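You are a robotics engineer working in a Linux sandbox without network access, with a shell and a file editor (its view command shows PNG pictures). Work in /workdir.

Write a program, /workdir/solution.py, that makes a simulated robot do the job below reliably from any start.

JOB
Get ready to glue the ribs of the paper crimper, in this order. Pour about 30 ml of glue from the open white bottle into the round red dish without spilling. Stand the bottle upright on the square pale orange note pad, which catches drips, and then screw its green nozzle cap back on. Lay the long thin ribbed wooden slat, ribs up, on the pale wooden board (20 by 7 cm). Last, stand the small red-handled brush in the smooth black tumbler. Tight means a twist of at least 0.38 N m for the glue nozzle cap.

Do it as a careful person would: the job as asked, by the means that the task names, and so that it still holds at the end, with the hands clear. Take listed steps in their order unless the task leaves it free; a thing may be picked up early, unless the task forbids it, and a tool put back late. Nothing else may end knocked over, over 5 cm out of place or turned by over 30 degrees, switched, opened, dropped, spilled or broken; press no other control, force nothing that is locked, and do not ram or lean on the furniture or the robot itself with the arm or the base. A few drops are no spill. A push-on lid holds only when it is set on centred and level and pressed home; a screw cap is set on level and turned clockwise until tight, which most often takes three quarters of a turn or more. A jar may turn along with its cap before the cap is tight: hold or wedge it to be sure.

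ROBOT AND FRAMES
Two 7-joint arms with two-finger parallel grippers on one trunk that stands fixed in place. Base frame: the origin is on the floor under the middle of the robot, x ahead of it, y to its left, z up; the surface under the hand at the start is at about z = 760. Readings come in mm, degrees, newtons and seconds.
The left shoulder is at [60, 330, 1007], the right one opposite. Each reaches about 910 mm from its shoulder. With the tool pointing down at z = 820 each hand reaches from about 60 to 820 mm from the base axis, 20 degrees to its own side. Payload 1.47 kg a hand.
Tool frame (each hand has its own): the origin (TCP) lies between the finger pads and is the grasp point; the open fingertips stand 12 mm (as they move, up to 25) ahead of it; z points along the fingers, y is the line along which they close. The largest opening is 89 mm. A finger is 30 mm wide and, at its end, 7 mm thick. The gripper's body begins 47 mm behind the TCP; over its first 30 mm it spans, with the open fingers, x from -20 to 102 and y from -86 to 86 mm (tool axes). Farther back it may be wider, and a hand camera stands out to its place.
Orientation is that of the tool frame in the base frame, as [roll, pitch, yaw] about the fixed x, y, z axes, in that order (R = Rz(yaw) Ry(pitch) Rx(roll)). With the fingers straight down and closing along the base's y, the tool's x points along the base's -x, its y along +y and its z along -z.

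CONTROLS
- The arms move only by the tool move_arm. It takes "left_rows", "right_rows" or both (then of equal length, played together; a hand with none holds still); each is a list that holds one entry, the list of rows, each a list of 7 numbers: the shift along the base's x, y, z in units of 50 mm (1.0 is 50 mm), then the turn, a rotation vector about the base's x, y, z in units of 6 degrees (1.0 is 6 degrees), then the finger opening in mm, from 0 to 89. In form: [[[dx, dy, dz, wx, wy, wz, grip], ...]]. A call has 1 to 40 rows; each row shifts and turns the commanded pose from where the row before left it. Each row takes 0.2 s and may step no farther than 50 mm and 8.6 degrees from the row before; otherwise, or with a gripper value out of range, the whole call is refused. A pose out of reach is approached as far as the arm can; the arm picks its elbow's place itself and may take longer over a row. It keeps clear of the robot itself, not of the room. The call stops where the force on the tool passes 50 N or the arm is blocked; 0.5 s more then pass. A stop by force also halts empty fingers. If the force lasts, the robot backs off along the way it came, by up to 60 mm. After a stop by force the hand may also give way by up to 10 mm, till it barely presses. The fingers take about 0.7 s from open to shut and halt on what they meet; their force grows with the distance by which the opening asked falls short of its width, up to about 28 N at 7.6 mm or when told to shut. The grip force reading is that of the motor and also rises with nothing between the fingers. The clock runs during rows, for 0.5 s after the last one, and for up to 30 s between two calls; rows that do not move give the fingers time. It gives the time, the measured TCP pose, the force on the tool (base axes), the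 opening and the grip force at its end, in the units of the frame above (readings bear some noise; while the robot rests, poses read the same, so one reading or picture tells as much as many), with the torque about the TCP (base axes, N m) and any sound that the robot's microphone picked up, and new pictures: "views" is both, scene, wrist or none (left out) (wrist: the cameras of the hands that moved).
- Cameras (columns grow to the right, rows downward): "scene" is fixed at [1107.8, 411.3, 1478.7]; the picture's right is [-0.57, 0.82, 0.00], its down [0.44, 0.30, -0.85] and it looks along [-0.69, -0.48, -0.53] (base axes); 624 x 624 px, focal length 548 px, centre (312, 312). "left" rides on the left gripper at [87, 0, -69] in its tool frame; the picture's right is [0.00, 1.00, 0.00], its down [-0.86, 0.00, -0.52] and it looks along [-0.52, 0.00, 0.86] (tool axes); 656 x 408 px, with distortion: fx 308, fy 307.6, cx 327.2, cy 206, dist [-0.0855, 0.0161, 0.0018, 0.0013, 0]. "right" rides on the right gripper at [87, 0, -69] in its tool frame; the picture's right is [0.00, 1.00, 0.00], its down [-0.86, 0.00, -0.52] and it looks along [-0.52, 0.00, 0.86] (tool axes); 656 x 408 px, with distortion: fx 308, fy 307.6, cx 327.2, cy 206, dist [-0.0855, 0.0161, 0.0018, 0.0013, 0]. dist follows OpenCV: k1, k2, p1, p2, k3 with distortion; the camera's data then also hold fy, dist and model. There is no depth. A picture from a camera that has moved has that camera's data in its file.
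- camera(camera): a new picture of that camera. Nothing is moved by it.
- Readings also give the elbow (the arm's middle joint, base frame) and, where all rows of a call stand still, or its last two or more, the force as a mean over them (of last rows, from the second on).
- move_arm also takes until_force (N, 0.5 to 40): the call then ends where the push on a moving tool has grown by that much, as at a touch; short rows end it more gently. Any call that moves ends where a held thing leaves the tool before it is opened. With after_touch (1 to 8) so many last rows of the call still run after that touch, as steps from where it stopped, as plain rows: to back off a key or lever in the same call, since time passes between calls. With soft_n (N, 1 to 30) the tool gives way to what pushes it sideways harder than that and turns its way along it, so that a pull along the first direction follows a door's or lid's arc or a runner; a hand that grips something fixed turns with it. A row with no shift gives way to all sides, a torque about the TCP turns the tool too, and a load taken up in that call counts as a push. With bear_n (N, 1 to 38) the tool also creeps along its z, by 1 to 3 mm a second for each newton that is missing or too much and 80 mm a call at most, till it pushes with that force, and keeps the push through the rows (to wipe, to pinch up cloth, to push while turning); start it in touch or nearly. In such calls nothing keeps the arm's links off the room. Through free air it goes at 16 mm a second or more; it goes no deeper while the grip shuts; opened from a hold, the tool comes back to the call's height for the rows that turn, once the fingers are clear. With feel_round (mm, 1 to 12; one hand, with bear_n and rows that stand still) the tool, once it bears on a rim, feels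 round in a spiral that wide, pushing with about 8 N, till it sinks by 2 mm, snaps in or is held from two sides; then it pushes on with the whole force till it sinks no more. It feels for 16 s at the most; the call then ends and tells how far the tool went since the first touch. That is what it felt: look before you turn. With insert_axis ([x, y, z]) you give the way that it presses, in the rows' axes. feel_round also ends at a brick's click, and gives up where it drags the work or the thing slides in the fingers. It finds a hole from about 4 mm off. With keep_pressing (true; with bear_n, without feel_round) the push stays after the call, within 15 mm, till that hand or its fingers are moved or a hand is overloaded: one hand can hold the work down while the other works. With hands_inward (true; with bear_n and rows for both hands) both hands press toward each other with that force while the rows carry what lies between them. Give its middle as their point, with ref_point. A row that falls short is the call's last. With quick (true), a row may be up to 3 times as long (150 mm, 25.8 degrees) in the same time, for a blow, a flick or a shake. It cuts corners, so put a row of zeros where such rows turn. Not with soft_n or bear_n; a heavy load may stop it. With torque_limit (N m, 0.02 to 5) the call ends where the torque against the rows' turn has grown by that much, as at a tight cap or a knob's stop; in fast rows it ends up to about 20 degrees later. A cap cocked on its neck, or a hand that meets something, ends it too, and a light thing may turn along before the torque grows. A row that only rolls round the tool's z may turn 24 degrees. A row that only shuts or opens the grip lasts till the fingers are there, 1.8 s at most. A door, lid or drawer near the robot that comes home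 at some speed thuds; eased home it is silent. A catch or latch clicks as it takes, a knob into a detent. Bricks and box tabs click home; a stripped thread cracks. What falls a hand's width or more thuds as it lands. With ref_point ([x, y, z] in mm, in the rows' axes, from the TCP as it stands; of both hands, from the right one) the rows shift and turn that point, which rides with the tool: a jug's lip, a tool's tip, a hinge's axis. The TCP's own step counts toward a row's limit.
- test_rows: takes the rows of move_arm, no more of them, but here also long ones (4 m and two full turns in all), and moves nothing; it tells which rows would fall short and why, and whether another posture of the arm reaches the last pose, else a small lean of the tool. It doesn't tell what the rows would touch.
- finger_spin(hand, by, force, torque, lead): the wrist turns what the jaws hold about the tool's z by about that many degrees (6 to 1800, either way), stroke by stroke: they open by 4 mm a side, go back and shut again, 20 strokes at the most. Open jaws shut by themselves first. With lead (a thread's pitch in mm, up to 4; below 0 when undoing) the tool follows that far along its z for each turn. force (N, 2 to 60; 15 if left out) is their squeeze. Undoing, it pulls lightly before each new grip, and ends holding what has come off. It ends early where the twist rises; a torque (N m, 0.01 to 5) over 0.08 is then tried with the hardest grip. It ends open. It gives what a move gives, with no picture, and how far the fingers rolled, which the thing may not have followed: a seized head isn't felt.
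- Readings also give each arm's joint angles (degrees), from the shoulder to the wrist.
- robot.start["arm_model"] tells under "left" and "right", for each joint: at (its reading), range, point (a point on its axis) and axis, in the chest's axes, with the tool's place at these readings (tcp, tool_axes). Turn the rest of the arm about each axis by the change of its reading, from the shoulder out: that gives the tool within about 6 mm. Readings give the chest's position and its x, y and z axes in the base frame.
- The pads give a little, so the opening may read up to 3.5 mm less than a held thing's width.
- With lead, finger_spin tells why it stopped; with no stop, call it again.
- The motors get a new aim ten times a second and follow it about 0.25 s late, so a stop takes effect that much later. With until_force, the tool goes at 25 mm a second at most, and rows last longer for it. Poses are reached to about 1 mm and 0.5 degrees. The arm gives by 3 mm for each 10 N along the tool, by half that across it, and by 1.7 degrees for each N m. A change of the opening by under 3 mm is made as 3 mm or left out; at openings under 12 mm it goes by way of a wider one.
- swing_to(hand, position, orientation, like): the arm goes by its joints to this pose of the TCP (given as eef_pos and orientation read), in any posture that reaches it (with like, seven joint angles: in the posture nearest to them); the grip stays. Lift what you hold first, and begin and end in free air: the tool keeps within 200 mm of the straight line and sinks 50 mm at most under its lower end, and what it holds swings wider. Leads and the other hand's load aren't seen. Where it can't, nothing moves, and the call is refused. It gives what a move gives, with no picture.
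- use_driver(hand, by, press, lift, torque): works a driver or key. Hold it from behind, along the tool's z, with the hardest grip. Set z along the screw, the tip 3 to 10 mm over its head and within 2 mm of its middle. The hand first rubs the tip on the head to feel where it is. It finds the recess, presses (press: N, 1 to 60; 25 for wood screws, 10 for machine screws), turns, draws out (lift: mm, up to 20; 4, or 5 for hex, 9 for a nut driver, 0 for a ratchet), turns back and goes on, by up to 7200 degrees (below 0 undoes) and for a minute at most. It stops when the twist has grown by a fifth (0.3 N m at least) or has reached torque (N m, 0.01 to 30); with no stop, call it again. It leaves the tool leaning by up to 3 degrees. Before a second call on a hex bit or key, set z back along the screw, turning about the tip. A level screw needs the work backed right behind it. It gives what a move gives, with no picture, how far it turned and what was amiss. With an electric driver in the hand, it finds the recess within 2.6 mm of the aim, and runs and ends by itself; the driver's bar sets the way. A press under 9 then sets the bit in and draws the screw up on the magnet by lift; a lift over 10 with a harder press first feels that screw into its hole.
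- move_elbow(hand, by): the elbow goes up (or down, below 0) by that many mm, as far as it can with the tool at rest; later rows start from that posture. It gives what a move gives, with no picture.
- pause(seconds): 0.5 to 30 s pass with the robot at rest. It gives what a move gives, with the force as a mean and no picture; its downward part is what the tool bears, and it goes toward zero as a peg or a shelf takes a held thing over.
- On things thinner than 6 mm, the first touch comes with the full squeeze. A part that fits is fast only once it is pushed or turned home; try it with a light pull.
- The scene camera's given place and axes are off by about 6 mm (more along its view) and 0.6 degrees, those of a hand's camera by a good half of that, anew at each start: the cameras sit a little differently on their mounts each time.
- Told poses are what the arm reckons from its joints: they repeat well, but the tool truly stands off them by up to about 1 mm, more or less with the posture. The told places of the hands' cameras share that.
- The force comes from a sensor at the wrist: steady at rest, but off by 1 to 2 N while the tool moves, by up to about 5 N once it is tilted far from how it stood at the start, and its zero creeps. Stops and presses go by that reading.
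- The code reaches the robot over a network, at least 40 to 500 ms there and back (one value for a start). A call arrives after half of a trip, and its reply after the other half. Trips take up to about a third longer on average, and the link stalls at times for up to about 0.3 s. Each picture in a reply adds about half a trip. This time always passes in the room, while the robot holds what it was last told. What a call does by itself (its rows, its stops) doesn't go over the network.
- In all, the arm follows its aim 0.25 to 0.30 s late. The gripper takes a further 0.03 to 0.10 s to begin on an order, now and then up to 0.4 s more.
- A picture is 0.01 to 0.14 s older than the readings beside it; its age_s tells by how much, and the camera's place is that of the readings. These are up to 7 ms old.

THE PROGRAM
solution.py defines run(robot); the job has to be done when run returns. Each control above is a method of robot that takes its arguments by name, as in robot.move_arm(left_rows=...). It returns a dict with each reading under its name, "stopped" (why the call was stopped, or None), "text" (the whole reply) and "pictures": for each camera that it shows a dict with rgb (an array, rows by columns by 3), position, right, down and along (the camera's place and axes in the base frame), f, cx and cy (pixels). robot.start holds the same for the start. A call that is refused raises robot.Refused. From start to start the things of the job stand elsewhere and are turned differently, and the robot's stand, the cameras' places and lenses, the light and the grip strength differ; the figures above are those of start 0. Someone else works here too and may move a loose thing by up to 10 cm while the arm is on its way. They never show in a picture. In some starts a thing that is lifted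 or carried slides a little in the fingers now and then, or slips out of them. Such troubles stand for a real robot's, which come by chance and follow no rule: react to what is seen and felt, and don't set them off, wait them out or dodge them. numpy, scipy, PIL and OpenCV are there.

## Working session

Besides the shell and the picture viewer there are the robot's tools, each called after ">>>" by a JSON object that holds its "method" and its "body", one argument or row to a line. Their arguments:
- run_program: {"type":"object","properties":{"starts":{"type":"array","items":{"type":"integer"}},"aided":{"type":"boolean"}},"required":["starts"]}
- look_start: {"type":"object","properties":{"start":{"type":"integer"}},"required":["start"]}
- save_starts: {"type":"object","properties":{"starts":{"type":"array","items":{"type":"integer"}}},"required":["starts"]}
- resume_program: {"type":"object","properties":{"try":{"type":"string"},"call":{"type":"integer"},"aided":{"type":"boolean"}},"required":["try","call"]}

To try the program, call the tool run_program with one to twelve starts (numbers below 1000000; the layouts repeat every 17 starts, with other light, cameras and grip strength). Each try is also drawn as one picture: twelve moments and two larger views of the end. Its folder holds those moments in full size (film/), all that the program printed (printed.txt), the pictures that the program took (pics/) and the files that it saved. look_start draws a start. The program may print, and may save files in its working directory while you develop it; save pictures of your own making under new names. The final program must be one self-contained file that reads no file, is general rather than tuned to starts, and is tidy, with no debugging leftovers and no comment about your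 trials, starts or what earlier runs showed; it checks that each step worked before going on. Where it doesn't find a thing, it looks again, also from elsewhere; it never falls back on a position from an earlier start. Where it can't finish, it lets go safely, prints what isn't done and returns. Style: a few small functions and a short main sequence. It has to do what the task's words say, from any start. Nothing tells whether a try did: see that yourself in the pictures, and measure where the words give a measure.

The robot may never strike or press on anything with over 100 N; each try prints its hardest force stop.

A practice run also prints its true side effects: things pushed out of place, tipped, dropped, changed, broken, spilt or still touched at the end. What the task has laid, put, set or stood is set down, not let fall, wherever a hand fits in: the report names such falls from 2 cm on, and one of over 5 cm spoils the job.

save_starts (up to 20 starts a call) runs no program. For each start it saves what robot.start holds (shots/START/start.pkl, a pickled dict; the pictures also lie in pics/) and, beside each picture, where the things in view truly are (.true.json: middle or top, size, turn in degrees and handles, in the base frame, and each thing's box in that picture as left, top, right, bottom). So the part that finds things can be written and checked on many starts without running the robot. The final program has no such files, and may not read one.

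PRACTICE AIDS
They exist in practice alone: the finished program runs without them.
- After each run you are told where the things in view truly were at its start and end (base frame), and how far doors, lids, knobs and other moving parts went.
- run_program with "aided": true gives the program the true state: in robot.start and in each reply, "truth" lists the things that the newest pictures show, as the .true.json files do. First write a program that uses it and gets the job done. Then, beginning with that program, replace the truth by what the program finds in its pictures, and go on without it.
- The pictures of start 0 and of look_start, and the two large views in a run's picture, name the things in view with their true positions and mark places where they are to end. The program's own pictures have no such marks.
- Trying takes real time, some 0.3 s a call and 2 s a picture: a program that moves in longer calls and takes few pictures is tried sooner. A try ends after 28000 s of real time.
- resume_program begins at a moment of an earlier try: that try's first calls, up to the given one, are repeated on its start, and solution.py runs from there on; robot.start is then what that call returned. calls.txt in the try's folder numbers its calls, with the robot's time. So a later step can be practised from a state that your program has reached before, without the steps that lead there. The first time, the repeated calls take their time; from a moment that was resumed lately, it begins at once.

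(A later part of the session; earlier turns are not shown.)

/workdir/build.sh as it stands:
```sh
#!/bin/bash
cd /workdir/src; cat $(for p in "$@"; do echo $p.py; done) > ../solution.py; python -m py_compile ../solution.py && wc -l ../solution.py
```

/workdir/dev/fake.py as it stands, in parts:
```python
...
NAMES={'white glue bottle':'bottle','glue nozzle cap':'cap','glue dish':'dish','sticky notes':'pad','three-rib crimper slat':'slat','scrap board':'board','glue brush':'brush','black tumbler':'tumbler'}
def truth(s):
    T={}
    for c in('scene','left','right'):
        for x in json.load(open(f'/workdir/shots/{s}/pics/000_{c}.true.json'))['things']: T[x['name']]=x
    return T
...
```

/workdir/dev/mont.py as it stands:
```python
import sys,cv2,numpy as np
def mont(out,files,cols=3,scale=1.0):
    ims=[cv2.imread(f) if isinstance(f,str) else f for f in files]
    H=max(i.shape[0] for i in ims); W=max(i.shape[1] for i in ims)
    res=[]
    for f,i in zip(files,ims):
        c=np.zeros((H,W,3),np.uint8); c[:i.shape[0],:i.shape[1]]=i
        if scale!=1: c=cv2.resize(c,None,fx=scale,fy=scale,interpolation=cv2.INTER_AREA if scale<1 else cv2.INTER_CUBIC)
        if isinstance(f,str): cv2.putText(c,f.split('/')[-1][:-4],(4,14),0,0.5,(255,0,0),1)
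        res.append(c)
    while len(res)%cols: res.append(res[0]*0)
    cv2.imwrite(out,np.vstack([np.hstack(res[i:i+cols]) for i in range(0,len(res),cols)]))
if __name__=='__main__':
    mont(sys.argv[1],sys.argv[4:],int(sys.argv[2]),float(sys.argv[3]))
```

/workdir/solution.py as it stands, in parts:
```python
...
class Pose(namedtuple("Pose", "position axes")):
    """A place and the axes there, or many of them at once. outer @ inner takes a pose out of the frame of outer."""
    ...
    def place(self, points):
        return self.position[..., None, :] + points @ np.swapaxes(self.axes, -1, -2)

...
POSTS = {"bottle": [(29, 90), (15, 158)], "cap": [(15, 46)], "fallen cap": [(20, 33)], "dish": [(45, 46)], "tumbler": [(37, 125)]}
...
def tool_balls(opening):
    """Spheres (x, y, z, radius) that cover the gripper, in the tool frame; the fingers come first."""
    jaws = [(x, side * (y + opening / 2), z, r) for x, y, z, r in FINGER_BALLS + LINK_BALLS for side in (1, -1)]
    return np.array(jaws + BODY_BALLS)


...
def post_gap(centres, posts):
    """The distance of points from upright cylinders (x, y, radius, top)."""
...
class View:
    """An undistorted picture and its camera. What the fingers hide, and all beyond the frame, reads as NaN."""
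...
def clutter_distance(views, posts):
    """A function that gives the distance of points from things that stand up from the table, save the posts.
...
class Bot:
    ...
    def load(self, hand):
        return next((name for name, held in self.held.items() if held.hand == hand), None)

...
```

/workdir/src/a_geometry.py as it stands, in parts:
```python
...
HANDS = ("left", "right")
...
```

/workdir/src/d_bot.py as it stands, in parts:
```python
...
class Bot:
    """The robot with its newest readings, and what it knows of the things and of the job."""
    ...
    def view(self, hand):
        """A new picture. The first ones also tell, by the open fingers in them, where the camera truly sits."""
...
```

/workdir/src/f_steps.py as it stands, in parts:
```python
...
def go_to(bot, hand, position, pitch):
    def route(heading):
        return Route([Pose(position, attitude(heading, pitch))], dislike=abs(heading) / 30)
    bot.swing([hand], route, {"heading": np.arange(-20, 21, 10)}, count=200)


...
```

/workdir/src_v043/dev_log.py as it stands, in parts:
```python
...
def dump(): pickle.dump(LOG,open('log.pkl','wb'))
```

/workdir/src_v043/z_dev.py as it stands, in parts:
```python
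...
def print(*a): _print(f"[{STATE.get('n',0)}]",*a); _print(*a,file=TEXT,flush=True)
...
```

View /workdir/runs/048_start414/film.png

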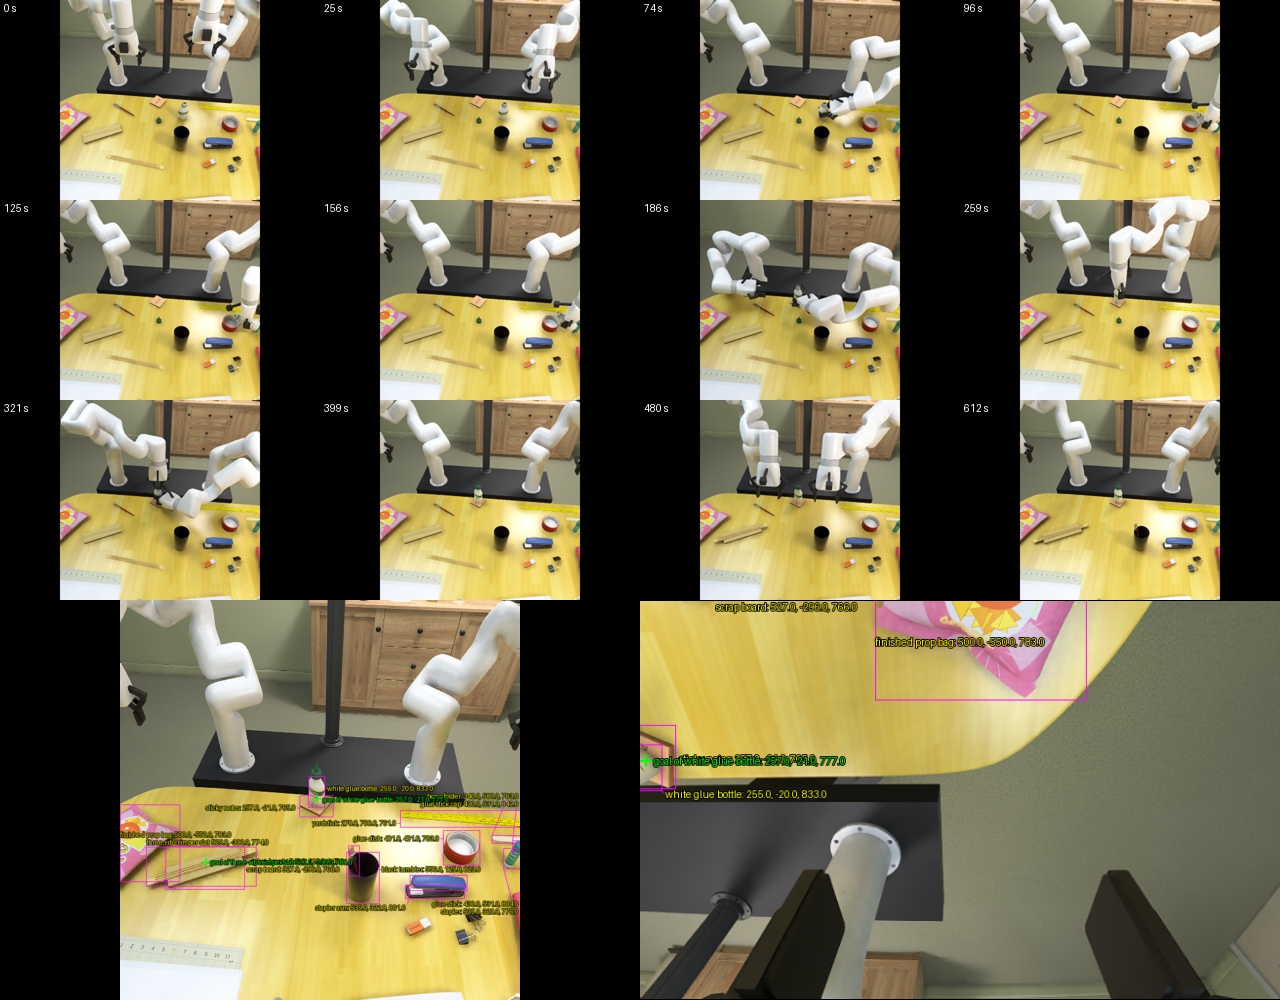

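```bash
cd /workdir && sed -n 1,140p runs/048_start414/calls.txt | cut -c1-200; ls shots; cat dev/fake.py dev/base.py
```

```text
1 4.4 s swing_to
2 4.8 s camera
3 9.6 s swing_to
4 10.1 s camera
5 12.3 s swing_to
6 12.8 s camera
7 14.9 s swing_to
8 15.3 s camera
9 17.5 s swing_to
10 17.9 s camera
11 20.2 s swing_to
12 20.6 s camera
13 22.7 s swing_to
14 23.2 s camera
15 25.3 s swing_to
16 25.8 s camera
17 28.1 s swing_to
18 30.0 s swing_to
19 62.6 s swing_to
20 63.1 s camera
21 65.6 s move_arm
22 66.0 s camera
23 67.7 s move_arm
24 68.1 s camera
25 69.8 s move_arm
26 70.2 s camera
27 71.9 s move_arm
28 74.0 s move_arm
29 76.2 s move_arm
30 76.6 s camera
31 80.1 s move_arm
32 83.1 s move_arm
33 83.6 s camera
34 85.2 s move_arm
35 85.7 s camera
36 86.4 s camera
37 88.6 s move_arm
38 89.0 s camera
39 90.9 s move_arm
40 91.3 s camera
41 93.4 s move_arm
42 93.8 s camera
43 95.8 s move_arm
44 96.3 s camera
45 98.3 s move_arm
46 98.8 s camera
47 100.6 s move_arm
48 101.0 s camera
49 102.8 s move_arm
50 103.2 s camera
51 105.1 s move_arm
52 105.5 s camera
53 107.7 s move_arm
54 108.2 s camera
55 110.2 s move_arm
56 110.7 s camera
57 112.7 s move_arm
58 113.1 s camera
59 114.9 s move_arm
60 115.3 s camera
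61 117.3 s move_arm
62 117.8 s camera
63 119.6 s move_arm
64 120.1 s camera
65 122.1 s move_arm
66 122.6 s camera
67 124.7 s move_arm
68 125.1 s camera
69 127.0 s move_arm
70 127.4 s camera
71 129.3 s move_arm
72 129.7 s camera
73 131.8 s move_arm
74 132.2 s camera
75 133.6 s move_arm
76 134.1 s camera
77 135.5 s move_arm
78 136.0 s camera
79 137.5 s move_arm
80 137.9 s camera
81 139.5 s move_arm
82 140.0 s camera
83 141.4 s move_arm
84 141.9 s camera
85 143.4 s move_arm
86 143.8 s camera
87 145.2 s move_arm
88 145.6 s camera
89 147.3 s move_arm
90 147.7 s camera
91 149.1 s move_arm
92 149.6 s camera
93 151.3 s move_arm
94 151.8 s camera
95 153.5 s move_arm
96 153.9 s camera
97 156.3 s move_arm
98 160.3 s pause
99 161.6 s move_arm
100 164.6 s move_arm
101 166.2 s move_arm
102 171.7 s move_arm
103 175.1 s swing_to
104 175.6 s camera
105 176.4 s camera
106 179.7 s move_arm
107 181.9 s move_arm
108 182.4 s camera
109 184.3 s move_arm
110 186.0 s move_arm
111 189.2 s swing_to
112 191.1 s move_arm
113 192.3 s move_arm
114 195.8 s swing_to
115 198.1 s swing_to
116 198.5 s camera
117 201.4 s swing_to
118 201.8 s camera
119 204.3 s swing_to
120 204.8 s camera
121 206.8 s swing_to
122 207.2 s camera
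123 211.2 s swing_to
124 211.7 s camera
125 213.6 s swing_to
126 214.2 s camera
127 216.1 s swing_to
128 216.6 s camera
129 218.6 s swing_to
130 219.0 s camera
131 223.6 s swing_to
132 225.8 s swing_to
133 258.5 s swing_to
134 259.0 s camera
135 262.0 s move_arm
136 262.4 s camera
137 264.1 s move_arm
138 264.5 s camera
139 266.0 s move_arm
140 266.5 s camera
0
1
10
11
12
13
14
15
16
2
3
4
5
6
7
8
9
import sys,pickle,json,time
sys.path.insert(0,'/workdir/dev')
import numpy as np
NAMES={'white glue bottle':'bottle','glue nozzle cap':'cap','glue dish':'dish','sticky notes':'pad','three-rib crimper slat':'slat','scrap board':'board','glue brush':'brush','black tumbler':'tumbler'}
def truth(s):
    T={}
    for c in('scene','left','right'):
        for x in json.load(open(f'/workdir/shots/{s}/pics/000_{c}.true.json'))['things']: T[x['name']]=x
    return T
class Robot:
    class Refused(Exception): pass
    def __init__(s,n): s.start=pickle.load(open(f'/workdir/shots/{n}/start.pkl','rb'))
def source(*parts):
    return ''.join(open(f'/workdir/src/{p}.py').read() for p in parts)
import numpy as np, cv2, time, pickle
from scipy.spatial.transform import Rotation as Rot
UP=np.array([0,0,1.])
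def toolR(heading,pitch,flip=False,roll=0):
    """z along heading, pitched down by pitch (90 = straight down); camera (tool +x) above / ahead unless flip"""
    h=np.array([np.cos(np.radians(heading)),np.sin(np.radians(heading)),0])
    p=np.radians(pitch)
    z=np.cos(p)*h-np.sin(p)*UP
    x=np.sin(p)*h+np.cos(p)*UP
    if flip: x=-x
    R=np.column_stack([x,np.cross(z,x),z])
    return R@Rot.from_euler('z',roll,degrees=True).as_matrix()
class Bot:
    def __init__(s,robot):
        s.r=robot; s.last=dict(robot.start); s.grip={h:robot.start[h+'_width'] if robot.start[h+'_width']<88 else 89 for h in('left','right')}
        s.truth={}
        s.note(robot.start)
    def note(s,rep):
        s.last.update(rep)
        t=rep.get('truth')
        if t:
            for x in (t['things'] if isinstance(t,dict) else t): s.truth[x['name']]=x
        return rep
    def pose(s,h):
        return np.array(s.last[h+'_eef_pos'],float),Rot.from_euler('xyz',s.last[h+'_orientation'],degrees=True).as_matrix()
    def rows(s,h,p1,R1,step=45,turn=8):
        p0,R0=s.pose(h)
        d=np.asarray(p1,float)-p0; w=Rot.from_matrix(R1@R0.T).as_rotvec(degrees=True)
        n=max(1,int(np.ceil(max(np.linalg.norm(d)/step,np.linalg.norm(w)/turn))))
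        return [list(d/n/50)+list(w/n/6)+[s.grip[h]]]*n
    def go(s,h,p1,R1=None,step=45,turn=8,**k):
        if R1 is None: R1=s.pose(h)[1]
        rows=s.rows(h,p1,R1,step,turn)
        for i in range(0,len(rows),40):
            rep=s.note(s.r.move_arm(**{h+'_rows':[[list(map(float,r)) for r in rows[i:i+40]]]},**k))
            if rep['stopped']: print('STOP',rep['stopped']); break
        return rep
    def jaw(s,h,g,**k):
        s.grip[h]=g
        return s.note(s.r.move_arm(**{h+'_rows':[[[0,0,0,0,0,0,g]]]},**k))
    def swing(s,h,p,R,like=None):
        k={} if like is None else {'like':[float(a) for a in like]}
        return s.note(s.r.swing_to(hand=h,position=[float(a) for a in p],orientation=[float(a) for a in Rot.from_matrix(R).as_euler('xyz',degrees=True)],**k))
    def pic(s,c):
        return s.note(s.r.camera(camera=c))['pictures'][c]
    def aim(s,h,target,dist,R,**k):
        """put the camera at dist from target, looking at it (a little above the image centre)"""
        cam=R@np.array([87,0,-69.]); d=R@np.array([-0.35,0,0.937])
        return s.go(h,np.asarray(target)-d*dist-cam,R,**k)
```

```bash
cd /workdir && export OMP_NUM_THREADS=1 OPENBLAS_NUM_THREADS=1; cat runs/048_start414/pics/002_left.json; ls runs/048_start414/pics | grep png | head -70 | tr '\n' ' '; cat > dev/k1.py <<'EOF'
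import sys,json,glob,os
sys.path.insert(0,'/workdir'); sys.path.insert(0,'/workdir/dev')
import numpy as np, cv2
from PIL import Image
import solution as S
from fake import truth
run=sys.argv[1]; lay=int(run.split('start')[1])%17
T=truth(lay)
for k,x in T.items(): print(k,x.get('centre'),x.get('size'),x.get('yaw'))
def pic(f):
    j=json.load(open(f[:-4]+'.json')); j['rgb']=np.array(Image.open(f).convert('RGB')); return j
def tool_of(j):
    R=np.array([j['right'],j['down'],j['along']]).T
    Rt=np.array([[0,1,0],[-0.857,0,-0.515],[-0.515,0,0.857]]).T
    A=R@Rt.T
    return S.Pose(np.array(j['position'])-A@[87,0,-69],A)
fs=sorted(f for f in glob.glob(run+'/pics/*.png') if not os.path.basename(f).startswith('000'))
views=[S.View(pic(f),pic(f)['position'],tool_of(pic(f))) for f in fs[:8]]
posts=[(*T[n]['centre'][:2],r,760+h) for n,m in (('white glue bottle','bottle'),('glue dish','dish'),('black tumbler','tumbler')) for r,h in S.POSTS[m]]
cl=S.clutter_distance(views,posts)
gs=np.array(T['glue stick']['centre'])
for z in range(770,900,10): print(z,cl(np.array([[gs[0],gs[1],z]])))
for f in fs[8:60]:
    t=tool_of(pic(f)); b=S.tool_balls(42); c=t.place(b[:,:3])
    g=S.post_gap(c,[(gs[0],gs[1],13,850)])-b[:,3]
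    print(os.path.basename(f),t.position.round(),'gap stick',g.min().round(),b[g.argmin()],'clutter',(cl(c)-b[:,3]).min().round())
EOF
python dev/k1.py runs/048_start414
```

```text
{"position": [680.4, 171.0, 1132.4], "right": [0.0003, -1.0, -0.0006], "down": [-0.9998, -0.0004, 0.0216], "along": [-0.0216, 0.0006, -0.9998], "f": 308.0, "cx": 327.2, "cy": 206.0, "fy": 307.6, "dist": [-0.0855, 0.0161, 0.0018, 0.0013, 0], "model": "radial", "age_s": 0.024}000_left.png 000_right.png 000_scene.png 002_left.png 005_right.png 007_left.png 010_right.png 012_left.png 015_right.png 017_left.png 020_right.png 025_left.png 027_left.png 030_left.png 032_left.png 037_left.png 041_left.png 044_left.png 045_left.png 047_left.png 050_left.png 052_left.png 054_left.png 057_left.png 059_left.png 062_left.png 064_left.png 066_left.png 069_left.png 071_left.png 073_left.png 076_left.png 078_left.png 080_left.png 083_left.png 085_left.png 087_left.png 090_left.png 092_left.png 094_left.png 096_left.png 099_left.png 101_left.png 103_left.png 105_left.png 108_left.png 110_left.png 112_left.png 114_left.png 125_right.png 126_left.png 129_right.png 139_left.png 141_right.png 143_left.png 145_right.png 148_left.png 150_right.png 152_left.png 154_right.png 160_left.png 162_left.png 164_left.png 166_left.png 172_left.png 174_left.png 184_left.png 186_left.png 188_left.png 190_left.png white glue bottle [367.0, 136.0, 823.0] [58.0, 40.0, 126.0] 113.0
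glue dish [401.0, 401.0, 783.0] [90.0, 88.0, 46.0] -158.0
sticky notes [257.0, -21.0, 765.0] [76.0, 76.0, 10.0] -27.0
three-rib crimper slat [668.0, -90.0, 762.0] [292.0, 20.0, 5.0] 84.0
scrap board [526.0, -296.0, 766.0] [200.0, 60.0, 12.0] 118.0
glue brush [345.0, -223.0, 765.0] [165.0, 16.0, 10.0] -119.0
black tumbler [556.0, 125.0, 823.0] [74.0, 72.0, 125.0] 1.0
glue nozzle cap [410.0, 0.0, 783.0] [30.0, 30.0, 46.0] 90.0
stapler arm [535.0, 321.0, 801.0] None None
stapler [535.0, 320.0, 776.0] [150.0, 38.0, 32.0] 98.0Traceback (most recent call last):
  File "/workdir/dev/k1.py", line 21, in <module>
    gs=np.array(T['glue stick']['centre'])
                ~^^^^^^^^^^^^^^
KeyError: 'glue stick'
```

```bash
cd /workdir && export OMP_NUM_THREADS=1 OPENBLAS_NUM_THREADS=1; sed -i "s/^gs=.*/gs=np.array([430,530,804.])/" dev/k1.py; python dev/k1.py runs/048_start414 | tail -66
```

```text
stapler [535.0, 320.0, 776.0] [150.0, 38.0, 32.0] 98.0
770 [163.11064235]
780 [163.11064235]
790 [163.11064235]
800 [163.21566925]
810 [163.80249086]
820 [165.01135564]
830 [166.74843728]
840 [169.11505736]
850 [171.97236452]
860 [175.36882642]
870 [179.24070598]
880 [183.55848491]
890 [188.32189667]
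025_left.png [ 362.  228. 1009.] gap stick 233.0 [   0.    0. -145.   48.] clutter 951.0
027_left.png [364. 228. 858.] gap stick 104.0 [   0.    0. -265.   42.] clutter 100.0
030_left.png [362. 198. 844.] gap stick 113.0 [   0.    0. -265.   42.] clutter 106.0
032_left.png [364. 169. 830.] gap stick 121.0 [   0.    0. -265.   42.] clutter 111.0
037_left.png [368. 138. 965.] gap stick 238.0 [   0.    0. -265.   42.] clutter 197.0
041_left.png [424. 462. 883.] gap stick 46.0 [ 0. 25.  8. 14.] clutter 104.0
044_left.png [423. 464. 841.] gap stick 35.0 [  0.  27. -16.  15.] clutter 86.0
045_left.png [423. 464. 841.] gap stick 35.0 [  0.  27. -16.  15.] clutter 86.0
047_left.png [424. 465. 842.] gap stick 35.0 [  0.  27. -16.  15.] clutter 86.0
050_left.png [424. 467. 842.] gap stick 33.0 [  0.  27. -16.  15.] clutter 87.0
052_left.png [424. 466. 840.] gap stick 34.0 [  0.  27. -16.  15.] clutter 86.0
054_left.png [424. 468. 840.] gap stick 33.0 [  0.  27. -16.  15.] clutter 87.0
057_left.png [424. 467. 841.] gap stick 34.0 [  0.  27. -16.  15.] clutter 87.0
059_left.png [424. 468. 840.] gap stick 33.0 [  0.  27. -16.  15.] clutter 87.0
062_left.png [425. 470. 840.] gap stick 32.0 [ 0. 25.  8. 14.] clutter 88.0
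064_left.png [426. 469. 841.] gap stick 32.0 [ 0. 25.  8. 14.] clutter 88.0
066_left.png [425. 470. 840.] gap stick 31.0 [ 0. 25.  8. 14.] clutter 89.0
069_left.png [426. 469. 840.] gap stick 31.0 [ 0. 25.  8. 14.] clutter 88.0
071_left.png [426. 470. 841.] gap stick 30.0 [ 0. 25.  8. 14.] clutter 89.0
073_left.png [426. 472. 841.] gap stick 29.0 [ 0. 25.  8. 14.] clutter 90.0
076_left.png [426. 471. 841.] gap stick 29.0 [ 0. 25.  8. 14.] clutter 90.0
078_left.png [426. 471. 842.] gap stick 29.0 [ 0. 25.  8. 14.] clutter 90.0
080_left.png [426. 472. 842.] gap stick 27.0 [ 0. 25.  8. 14.] clutter 91.0
083_left.png [426. 471. 843.] gap stick 28.0 [ 0. 25.  8. 14.] clutter 91.0
085_left.png [426. 472. 843.] gap stick 27.0 [ 0. 25.  8. 14.] clutter 92.0
087_left.png [427. 472. 844.] gap stick 27.0 [ 0. 25.  8. 14.] clutter 91.0
090_left.png [426. 470. 843.] gap stick 29.0 [ 0. 25.  8. 14.] clutter 91.0
092_left.png [426. 472. 844.] gap stick 27.0 [ 0. 25.  8. 14.] clutter 92.0
094_left.png [425. 471. 843.] gap stick 28.0 [ 0. 25.  8. 14.] clutter 92.0
096_left.png [426. 473. 844.] gap stick 26.0 [ 0. 25.  8. 14.] clutter 93.0
099_left.png [426. 471. 844.] gap stick 28.0 [ 0. 25.  8. 14.] clutter 92.0
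101_left.png [426. 471. 844.] gap stick 28.0 [ 0. 25.  8. 14.] clutter 92.0
103_left.png [426. 472. 844.] gap stick 27.0 [ 0. 25.  8. 14.] clutter 92.0
105_left.png [426. 471. 845.] gap stick 27.0 [ 0. 25.  8. 14.] clutter 93.0
108_left.png [426. 471. 845.] gap stick 27.0 [ 0. 25.  8. 14.] clutter 93.0
110_left.png [426. 471. 845.] gap stick 27.0 [ 0. 25.  8. 14.] clutter 93.0
112_left.png [426. 470. 844.] gap stick 29.0 [ 0. 25.  8. 14.] clutter 91.0
114_left.png [426. 471. 844.] gap stick 27.0 [ 0. 25.  8. 14.] clutter 92.0
125_right.png [ 292. -217.  886.] gap stick 717.0 [ 0. 25.  8. 14.] clutter 88.0
126_left.png [257. -21. 883.] gap stick 402.0 [   0.    0. -265.   42.] clutter 93.0
129_right.png [ 292. -217.  886.] gap stick 717.0 [ 0. 25.  8. 14.] clutter 88.0
139_left.png [ 639.  170. 1030.] gap stick 402.0 [  0. -43. -45.  15.] clutter 951.0
141_right.png [ 639. -170. 1031.] gap stick 690.0 [  0. -47. -70.  16.] clutter 951.0
143_left.png [ 479.  131. 1030.] gap stick 390.0 [  0. -43. -45.  15.] clutter 951.0
145_right.png [ 479. -130. 1032.] gap stick 628.0 [  0. -43. -45.  15.] clutter 951.0
148_left.png [ 259.  111. 1060.] gap stick 448.0 [  0. -25.   8.  14.] clutter 951.0
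150_right.png [ 259. -109. 1062.] gap stick 642.0 [  0. -25.   8.  14.] clutter 951.0
152_left.png [ 379.  291. 1030.] gap stick 255.0 [  0. -25.   8.  14.] clutter 951.0
154_right.png [ 379. -290. 1032.] gap stick 784.0 [  0. -43. -45.  15.] clutter 951.0
160_left.png [ 411.    2. 1010.] gap stick 515.0 [  0. -25.   8.  14.] clutter 951.0
162_left.png [408.   2. 887.] gap stick 477.0 [-38.   0. -90.  20.] clutter 75.0
164_left.png [408.   2. 851.] gap stick 469.0 [-38.   0. -90.  20.] clutter 40.0
```

```bash
cd /workdir && cat dev/pc.py; python dev/pc.py runs/048_start414 3 0.65 2,6,10,14,4,8,12,16
```

```text
"""pc.py RUNDIR cols scale call,call,...: montage of the pictures of these camera calls."""
import sys,glob,cv2
sys.path.insert(0,'/workdir/dev')
from mont import mont
def files(run):
    d=glob.glob(f'/workdir/runs/{run}')[0]
    calls=[int(l.split()[0]) for l in open(d+'/calls.txt') if l.split()[-1]=='camera']
    F=[f for f in sorted(glob.glob(d+'/pics/*.png')) if not f.split('/')[-1].startswith('000_')]
    assert len(F)==len(calls),(len(F),len(calls))
    return dict(zip(calls,F))
if __name__=='__main__':
    F=files(sys.argv[1]); ims=[]
    for n in map(int,sys.argv[4].split(',')):
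        im=cv2.imread(F[n]); cv2.putText(im,f"{n} {F[n].split('_')[-1][:-4]}",(4,22),0,0.8,(255,0,0),2); ims.append(im)
    mont('/workdir/my/m.png',ims,int(sys.argv[2]),float(sys.argv[3]))Traceback (most recent call last):
  File "/workdir/dev/pc.py", line 12, in <module>
    F=files(sys.argv[1]); ims=[]
  File "/workdir/dev/pc.py", line 6, in files
    d=glob.glob(f'/workdir/runs/{run}')[0]
      ~~~~~~~~~~~~~~~~~~~~~~~~~~~~~~~~~^^^
IndexError: list index out of range
```

View /workdir/my/m.png

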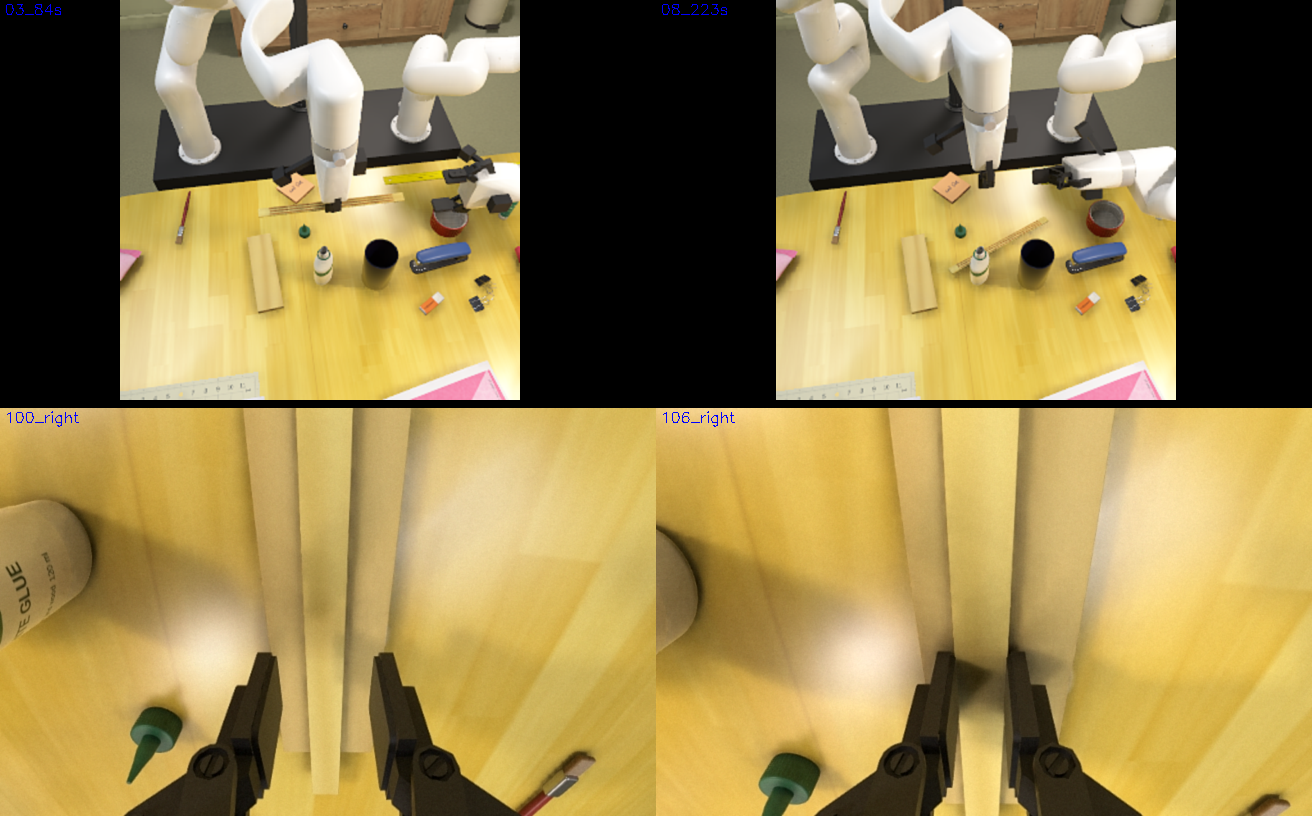

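```bash
cd /workdir && python dev/pc.py 048_start414 3 0.65 2,6,10,14,4,8,12,16,96
```

```text
(no output)
```

View /workdir/my/m.png

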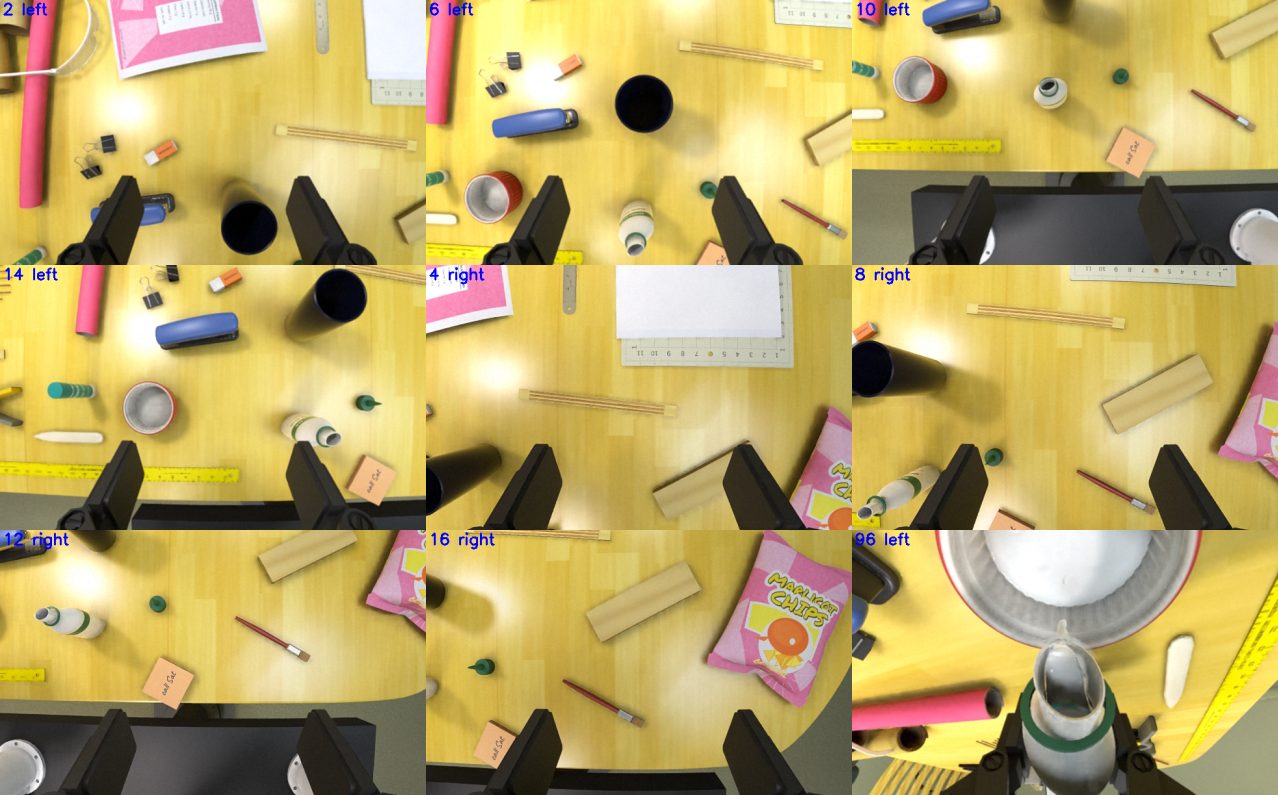

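```bash
cd /workdir && export OMP_NUM_THREADS=1 OPENBLAS_NUM_THREADS=1; ls src; cat b.sh; cat src/x6.py; python - <<'EOF'
import sys
sys.path.insert(0,'dev')
from fake import truth,NAMES
import numpy as np
P={}
for s in range(17):
    for k,x in truth(s).items(): P.setdefault(k,[]).append(x['centre'][:2])
for k,v in P.items():
    v=np.array(v); print(k,len(v),v.min(0),v.max(0))
print(np.array(P['glue dish']).tolist())
EOF
```

```text
a_geometry.py
b_planner.py
c_vision.py
d_bot.py
dev_log.py
e_routes.py
f_steps.py
x3.py
x4.py
x5.py
x6.py
x7.py
x8.py
x9.py
z_dev.py
#!/bin/bash
cd /workdir; ./build.sh a_geometry b_planner c_vision d_bot e_routes f_steps "$@"
STEPS=STEPS[3:]
white glue bottle 17 [ 304. -241.] [763. 163.]
glue dish 17 [281.  25.] [463. 401.]
sticky notes 17 [ 257. -150.] [490. 210.]
three-rib crimper slat 17 [ 626. -301.] [785.  38.]
scrap board 17 [ 460. -381.] [650. -76.]
glue brush 17 [ 276. -375.] [ 519. -125.]
black tumbler 17 [ 413. -121.] [775. 241.]
stapler arm 14 [535. 222.] [585. 322.]
glue nozzle cap 17 [ 410. -100.] [460.   0.]
stapler 11 [535. 220.] [585. 320.]
glue stick cap 6 [430. 430.] [480. 480.]
eraser 3 [640. 220.] [640. 220.]
binder clip handle 2 [612. 332.] [655. 361.]
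glue stick 3 [430. 430.] [480. 480.]
binder clip 1 [614. 362.] [614. 362.]
spring clamp arm 1 [432. 819.] [432. 819.]
yardstick 1 [320. 600.] [320. 600.]
spring clamp 1 [462. 815.] [462. 815.]
bone folder 1 [390. 480.] [390. 480.]
[[281.0, 25.0], [390.0, 359.0], [310.0, 55.0], [456.0, 304.0], [346.0, 260.0], [414.0, 291.0], [401.0, 401.0], [370.0, 119.0], [463.0, 152.0], [432.0, 323.0], [438.0, 88.0], [428.0, 214.0], [411.0, 86.0], [416.0, 204.0], [410.0, 331.0], [345.0, 28.0], [381.0, 357.0]]
```

```bash
cd /workdir && cat > src/x10.py <<'EOF'
STATIONS = np.array([(640, 170, 1030), (480, 130, 1030), (260, 110, 1060), (380, 290, 1030), (560, 440, 1030), (480, 480, 1060), (330, 500, 1100)])
def run(robot):
    bot=Bot(robot)
    for station in STATIONS:
        for side in HANDS:
            try:
                go_to(bot, side, station * [1, bot.arms[side].sign, 1], 60); bot.view(side)
            except Trouble as e: print(station,side,e)
    pickle.dump(LOG,open('log.pkl','wb'))
EOF
./b.sh z_dev x10 && cat dev/lg.py dev/u1.py | head -80; grep -l clutter_distance dev/*.py
```

```text
1464 ../solution.py
import pickle,sys,cv2,glob,numpy as np
sys.path.insert(0,'/workdir/dev')
from mont import mont
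def load(run): return pickle.load(open(glob.glob(f'/workdir/runs/{run}*')[0]+'/log.pkl','rb'))
def lab(e,i=None):
    im=e['pic']['rgb'][:,:,::-1].copy(); cv2.putText(im,f"{i} {e['tag']} {e['cam']}",(4,16),0,0.55,(255,0,0),2); return im
if __name__=='__main__':
    L=load(sys.argv[1]); pat=sys.argv[2].split(',')
    sel=[(i,e) for i,e in enumerate(L) if any(p in e['tag'] for p in pat) and e['cam']!='scene']
    mont('/workdir/my/m.png',[lab(e,i) for i,e in sel],int(sys.argv[3]),float(sys.argv[4]))
    if len(sys.argv)>5:
        for i,e in sel: print(i,e['tag'],e['reading']['time'],e['reading'][e['cam']+'_eef_pos'],e['truth'].get(sys.argv[5]))
import sys; sys.path.insert(0,'/workdir/dev')
from r import *
from pc import files
def views_of(run):
    F=files(run); mounts={}
    def get(n,width=89):
        p=cam.load(F[n][:-4]); hand=F[n].split('_')[-1][:-4]
        axes=np.array([-p['down'],p['right'],p['along']]).T
        tool=Pose(p['position'],axes)@CAMERA.inverse()
        return View(p,p['position'],tool,width)
    return get
if __name__=='__main__':
    get=views_of('043_start311'); M=MODELS['upturned slat']; ims=[]
    for first,wl in ((242,20),(271,52),(300,52),(324,89)):
        V=[get(first+2*i,wl if i%2==0 else 89) for i in range(8)]
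        f=find(V,'upturned slat'); g=find(V,'slat'); print(first,f.pose.position,f.pose.yaw,f.score,f.count,'| slat',g.pose.position,g.score)
        print('   ',[ (round(float(s[0]),2),int(c[0])) for s,c in (match([v],M,f.pose.position[None],f.pose.axes[None],0.8) for v in V)])
        if first==242: pose=f.pose
    for n,w in ((260,20),(262,36),(289,52),(291,36),(342,89),(344,36),(346,36),(348,36),(353,20)):
        v=get(n,w); fs=[refine([v],M,pose,(al,9,0,0,0,3),count=240) for al in (9,146)]
        print(n,[((pose.inverse()@f.pose).position[:2].round(1),round(f.score,2),int(f.count)) for f in fs])
        ims.append(draw(v,[(M,f.pose) for f in fs],400,str(n)))
    mont('/workdir/my/m.png',ims,3,1)
dev/k1.py
dev/m1.py
dev/v9.py
```

>>> {"method": "run_program", "body": {
  "starts": [397,391,393,400],
  "aided": true
}}

```text
start 397: the program ran to its end; ended at 41 s after 28 calls; force stops 0; side effects: none; picture: runs/049_start397/film.png
truly, at the start (base frame, mm): white glue bottle middle [367.0, 136.0, 823.0], turned 113.0 degrees; glue dish middle [401.0, 401.0, 783.0], turned -158.0 degrees; sticky notes middle [257.0, -21.0, 765.0], turned -27.0 degrees; three-rib crimper slat middle [668.0, -90.0, 762.0], turned 84.0 degrees; scrap board middle [526.0, -296.0, 766.0], turned 118.0 degrees; glue brush middle [345.0, -223.0, 765.0], turned -119.0 degrees; black tumbler middle [556.0, 125.0, 823.0], turned 1.0 degrees; stapler arm middle [535.0, 322.0, 801.0], turned to -0.0 degrees (shut 0.0, open 9.0); stapler middle [535.0, 320.0, 776.0], turned 98.0 degrees; glue stick cap middle [430.0, 530.0, 842.0], turned 90.0 degrees; glue nozzle cap middle [410.0, 0.0, 783.0], turned 90.0 degrees; eraser middle [640.0, 270.0, 766.0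], turned 120.0 degrees
truly, at the end (base frame, mm): white glue bottle middle [367.0, 136.0, 823.0], turned 113.0 degrees; glue dish middle [401.0, 401.0, 783.0], turned -158.0 degrees; sticky notes middle [257.0, -21.0, 765.0], turned -27.0 degrees; three-rib crimper slat middle [668.0, -90.0, 762.0], turned 84.0 degrees; scrap board middle [526.0, -296.0, 766.0], turned 118.0 degrees; glue brush middle [345.0, -223.0, 765.0], turned -119.0 degrees; black tumbler middle [556.0, 125.0, 823.0], turned 1.0 degrees; glue stick cap middle [430.0, 530.0, 842.0], turned 90.0 degrees; glue stick middle [430.0, 530.0, 804.0], turned 90.0 degrees; bone folder middle [340.0, 580.0, 763.0], turned 90.0 degrees; finished prop bag middle [500.0, -550.0, 783.0]; yardstick middle [270.0, 700.0, 761.0], turned 90.0 degrees; stapler arm middle [535.0, 322.0, 801.0], turned to -0.0 degrees (shut 0.0, open 9.0); spring clamp arm middle [382.0, 749.0, 773.0], turned to -0.0 degrees (shut 0.0, open 36.0); spring clamp middle [412.0, 745.0, 773.0], turned 90.0 degrees; stapler middle [535.0, 320.0, 776.0], turned 98.0 degrees
truly, parts that move: stapler arm turns from 0 (shut) to 9 (open) degrees: -0 at the start, -0 to -0 on the way, -0 at the end; binder clip handle turns from 0 (shut) to 42 (open) degrees: -0 at the start, -0 to -0 on the way, -0 at the end; binder clip handle turns from 0 (shut) to 42 (open) degrees: -0 at the start, -0 to -0 on the way, -0 at the end; binder clip handle turns from 0 (shut) to 42 (open) degrees: -0 at the start, -0 to -0 on the way, -0 at the end; left glasses arm turns from 0 (shut) to 72 (open) degrees: 0 at the start, 0 to 0 on the way, 0 at the end; spring clamp arm turns from 0 (shut) to 36 (open) degrees: -0 at the start, -0 to -0 on the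 way, -0 at the end

start 391: the program ran to its end; ended at 31 s after 28 calls; force stops 0; side effects: none; picture: runs/049_start391/film.png
truly, at the start (base frame, mm): white glue bottle middle [504.0, 28.0, 823.0], turned -41.0 degrees; glue dish middle [281.0, 25.0, 783.0], turned 44.0 degrees; sticky notes middle [420.0, 133.0, 765.0], turned 2.0 degrees; three-rib crimper slat middle [708.0, -301.0, 762.0], turned 87.0 degrees; scrap board middle [561.0, -150.0, 766.0], turned 101.0 degrees; glue brush middle [276.0, -163.0, 765.0], turned -72.0 degrees; black tumbler middle [413.0, 241.0, 823.0], turned 23.0 degrees; glue nozzle cap middle [410.0, -50.0, 783.0], turned 90.0 degrees; stapler arm middle [535.0, 272.0, 801.0], turned to -0.0 degrees (shut 0.0, open 9.0); stapler middle [535.0, 270.0, 776.0], turned 98.0 degrees
truly, at the end (base frame, mm): white glue bottle middle [504.0, 28.0, 823.0], turned -41.0 degrees; glue dish middle [281.0, 25.0, 783.0], turned 44.0 degrees; sticky notes middle [420.0, 133.0, 765.0], turned 2.0 degrees; three-rib crimper slat middle [708.0, -301.0, 762.0], turned 87.0 degrees; scrap board middle [561.0, -150.0, 766.0], turned 101.0 degrees; glue brush middle [276.0, -163.0, 765.0], turned -72.0 degrees; black tumbler middle [413.0, 241.0, 823.0], turned 23.0 degrees; glue stick cap middle [430.0, 480.0, 842.0], turned 90.0 degrees; glue stick middle [430.0, 480.0, 804.0], turned 90.0 degrees; bone folder middle [340.0, 530.0, 763.0], turned 90.0 degrees; finished prop bag middle [500.0, -600.0, 783.0]; yardstick middle [270.0, 650.0, 761.0], turned 90.0 degrees; spring clamp arm middle [382.0, 699.0, 773.0], turned to -0.0 degrees (shut 0.0, open 36.0); spring clamp middle [413.0, 695.0, 773.0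], turned 90.0 degrees; stapler arm middle [535.0, 272.0, 801.0], turned to -0.0 degrees (shut 0.0, open 9.0); stapler middle [535.0, 270.0, 776.0], turned 98.0 degrees
truly, parts that move: stapler arm turns from 0 (shut) to 9 (open) degrees: -0 at the start, -0 to -0 on the way, -0 at the end; binder clip handle turns from 0 (shut) to 42 (open) degrees: -0 at the start, -0 to -0 on the way, -0 at the end; binder clip handle turns from 0 (shut) to 42 (open) degrees: -0 at the start, -0 to -0 on the way, -0 at the end; left glasses arm turns from 0 (shut) to 72 (open) degrees: 0 at the start, 0 to 0 on the way, 0 at the end; spring clamp arm turns from 0 (shut) to 36 (open) degrees: -0 at the start, -0 to -0 on the way, -0 at the end

start 393: the program ran to its end; ended at 33 s after 28 calls; force stops 0; side effects: none; picture: runs/049_start393/film.png
truly, at the start (base frame, mm): white glue bottle middle [696.0, 71.0, 823.0], turned 165.0 degrees; glue dish middle [310.0, 55.0, 783.0], turned -45.0 degrees; sticky notes middle [356.0, -150.0, 765.0], turned -145.0 degrees; three-rib crimper slat middle [642.0, -54.0, 762.0], turned 169.0 degrees; scrap board middle [602.0, -236.0, 766.0], turned 78.0 degrees; glue brush middle [409.0, -345.0, 765.0], turned 140.0 degrees; black tumbler middle [510.0, 76.0, 823.0], turned 175.0 degrees; glue stick cap middle [480.0, 480.0, 842.0], turned 90.0 degrees; spring clamp middle [463.0, 695.0, 773.0], turned 90.0 degrees; spring clamp arm middle [432.0, 699.0, 773.0], turned to -0.0 degrees (shut 0.0, open 36.0); glue stick middle [480.0, 480.0, 804.0], turned 90.0 degrees; bone folder middle [390.0, 530.0, 763.0], turned 90.0 degrees; yardstick middle [320.0, 650.0, 761.0], turned 90.0 degrees; glue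 nozzle cap middle [460.0, -50.0, 783.0], turned 90.0 degrees; spare slat middle [555.0, 820.0, 762.0], turned 91.0 degrees; spring clamp middle [462.0, 865.0, 773.0], turned 90.0 degrees
truly, at the end (base frame, mm): white glue bottle middle [696.0, 71.0, 823.0], turned 165.0 degrees; glue dish middle [310.0, 55.0, 783.0], turned -45.0 degrees; sticky notes middle [356.0, -150.0, 765.0], turned -145.0 degrees; three-rib crimper slat middle [642.0, -54.0, 762.0], turned 169.0 degrees; scrap board middle [602.0, -236.0, 766.0], turned 78.0 degrees; glue brush middle [409.0, -345.0, 765.0], turned 140.0 degrees; black tumbler middle [510.0, 76.0, 823.0], turned 175.0 degrees; glue stick cap middle [480.0, 480.0, 842.0], turned 90.0 degrees; glue stick middle [480.0, 480.0, 804.0], turned 90.0 degrees; bone folder middle [390.0, 530.0, 763.0], turned 90.0 degrees; yardstick middle [320.0, 650.0, 761.0], turned 90.0 degrees; spring clamp arm middle [432.0, 699.0, 773.0], turned to -0.0 degrees (shut 0.0, open 36.0); finished prop bag middle [550.0, -600.0, 783.0]; spring clamp middle [463.0, 695.0, 773.0], turned 90.0 degrees
truly, parts that move: spring clamp arm turns from 0 (shut) to 36 (open) degrees: -0 at the start, -0 to -0 on the way, -0 at the end; stapler arm turns from 0 (shut) to 9 (open) degrees: -0 at the start, -0 to -0 on the way, -0 at the end; binder clip handle turns from 0 (shut) to 42 (open) degrees: -0 at the start, -0 to -0 on the way, -0 at the end; binder clip handle turns from 0 (shut) to 42 (open) degrees: -0 at the start, -0 to -0 on the way, -0 at the end; binder clip handle turns from 0 (shut) to 42 (open) degrees: -0 at the start, -0 to -0 on the way, -0 at the end

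start 400: the program ran to its end; ended at 30 s after 28 calls; force stops 0; side effects: none; picture: runs/049_start400/film.png
truly, at the start (base frame, mm): white glue bottle middle [533.0, -19.0, 823.0], turned -30.0 degrees; glue dish middle [432.0, 323.0, 783.0], turned -102.0 degrees; sticky notes middle [262.0, -58.0, 765.0], turned 132.0 degrees; three-rib crimper slat middle [677.0, -117.0, 762.0], turned -84.0 degrees; scrap board middle [505.0, -159.0, 766.0], turned 5.0 degrees; glue brush middle [318.0, -360.0, 765.0], turned -8.0 degrees; black tumbler middle [557.0, 105.0, 823.0], turned 133.0 degrees; glue nozzle cap middle [410.0, -50.0, 783.0], turned 90.0 degrees; stapler arm middle [535.0, 272.0, 801.0], turned to -0.0 degrees (shut 0.0, open 9.0)
truly, at the end (base frame, mm): white glue bottle middle [533.0, -19.0, 823.0], turned -30.0 degrees; glue dish middle [432.0, 323.0, 783.0], turned -102.0 degrees; sticky notes middle [262.0, -58.0, 765.0], turned 132.0 degrees; three-rib crimper slat middle [677.0, -117.0, 762.0], turned -84.0 degrees; scrap board middle [505.0, -159.0, 766.0], turned 5.0 degrees; glue brush middle [318.0, -360.0, 765.0], turned -8.0 degrees; black tumbler middle [557.0, 105.0, 823.0], turned 133.0 degrees; glue stick cap middle [430.0, 480.0, 842.0], turned 90.0 degrees; glue stick middle [430.0, 480.0, 804.0], turned 90.0 degrees; bone folder middle [340.0, 530.0, 763.0], turned 90.0 degrees; finished prop bag middle [500.0, -600.0, 783.0]; yardstick middle [270.0, 650.0, 761.0], turned 90.0 degrees; spring clamp arm middle [382.0, 699.0, 773.0], turned to -0.0 degrees (shut 0.0, open 36.0); spring clamp middle [413.0, 695.0, 773.0], turned 90.0 degrees; stapler arm middle [535.0, 272.0, 801.0], turned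 to -0.0 degrees (shut 0.0, open 9.0); stapler middle [535.0, 270.0, 776.0], turned 98.0 degrees
truly, parts that move: stapler arm turns from 0 (shut) to 9 (open) degrees: -0 at the start, -0 to -0 on the way, -0 at the end; binder clip handle turns from 0 (shut) to 42 (open) degrees: -0 at the start, -0 to -0 on the way, -0 at the end; binder clip handle turns from 0 (shut) to 42 (open) degrees: -0 at the start, -0 to -0 on the way, -0 at the end; binder clip handle turns from 0 (shut) to 42 (open) degrees: -0 at the start, -0 to -0 on the way, -0 at the end; left glasses arm turns from 0 (shut) to 72 (open) degrees: 0 at the start, 0 to 0 on the way, 0 at the end; spring clamp arm turns from 0 (shut) to 36 (open) degrees: -0 at the start, -0 to -0 on the way, -0 at the end
```

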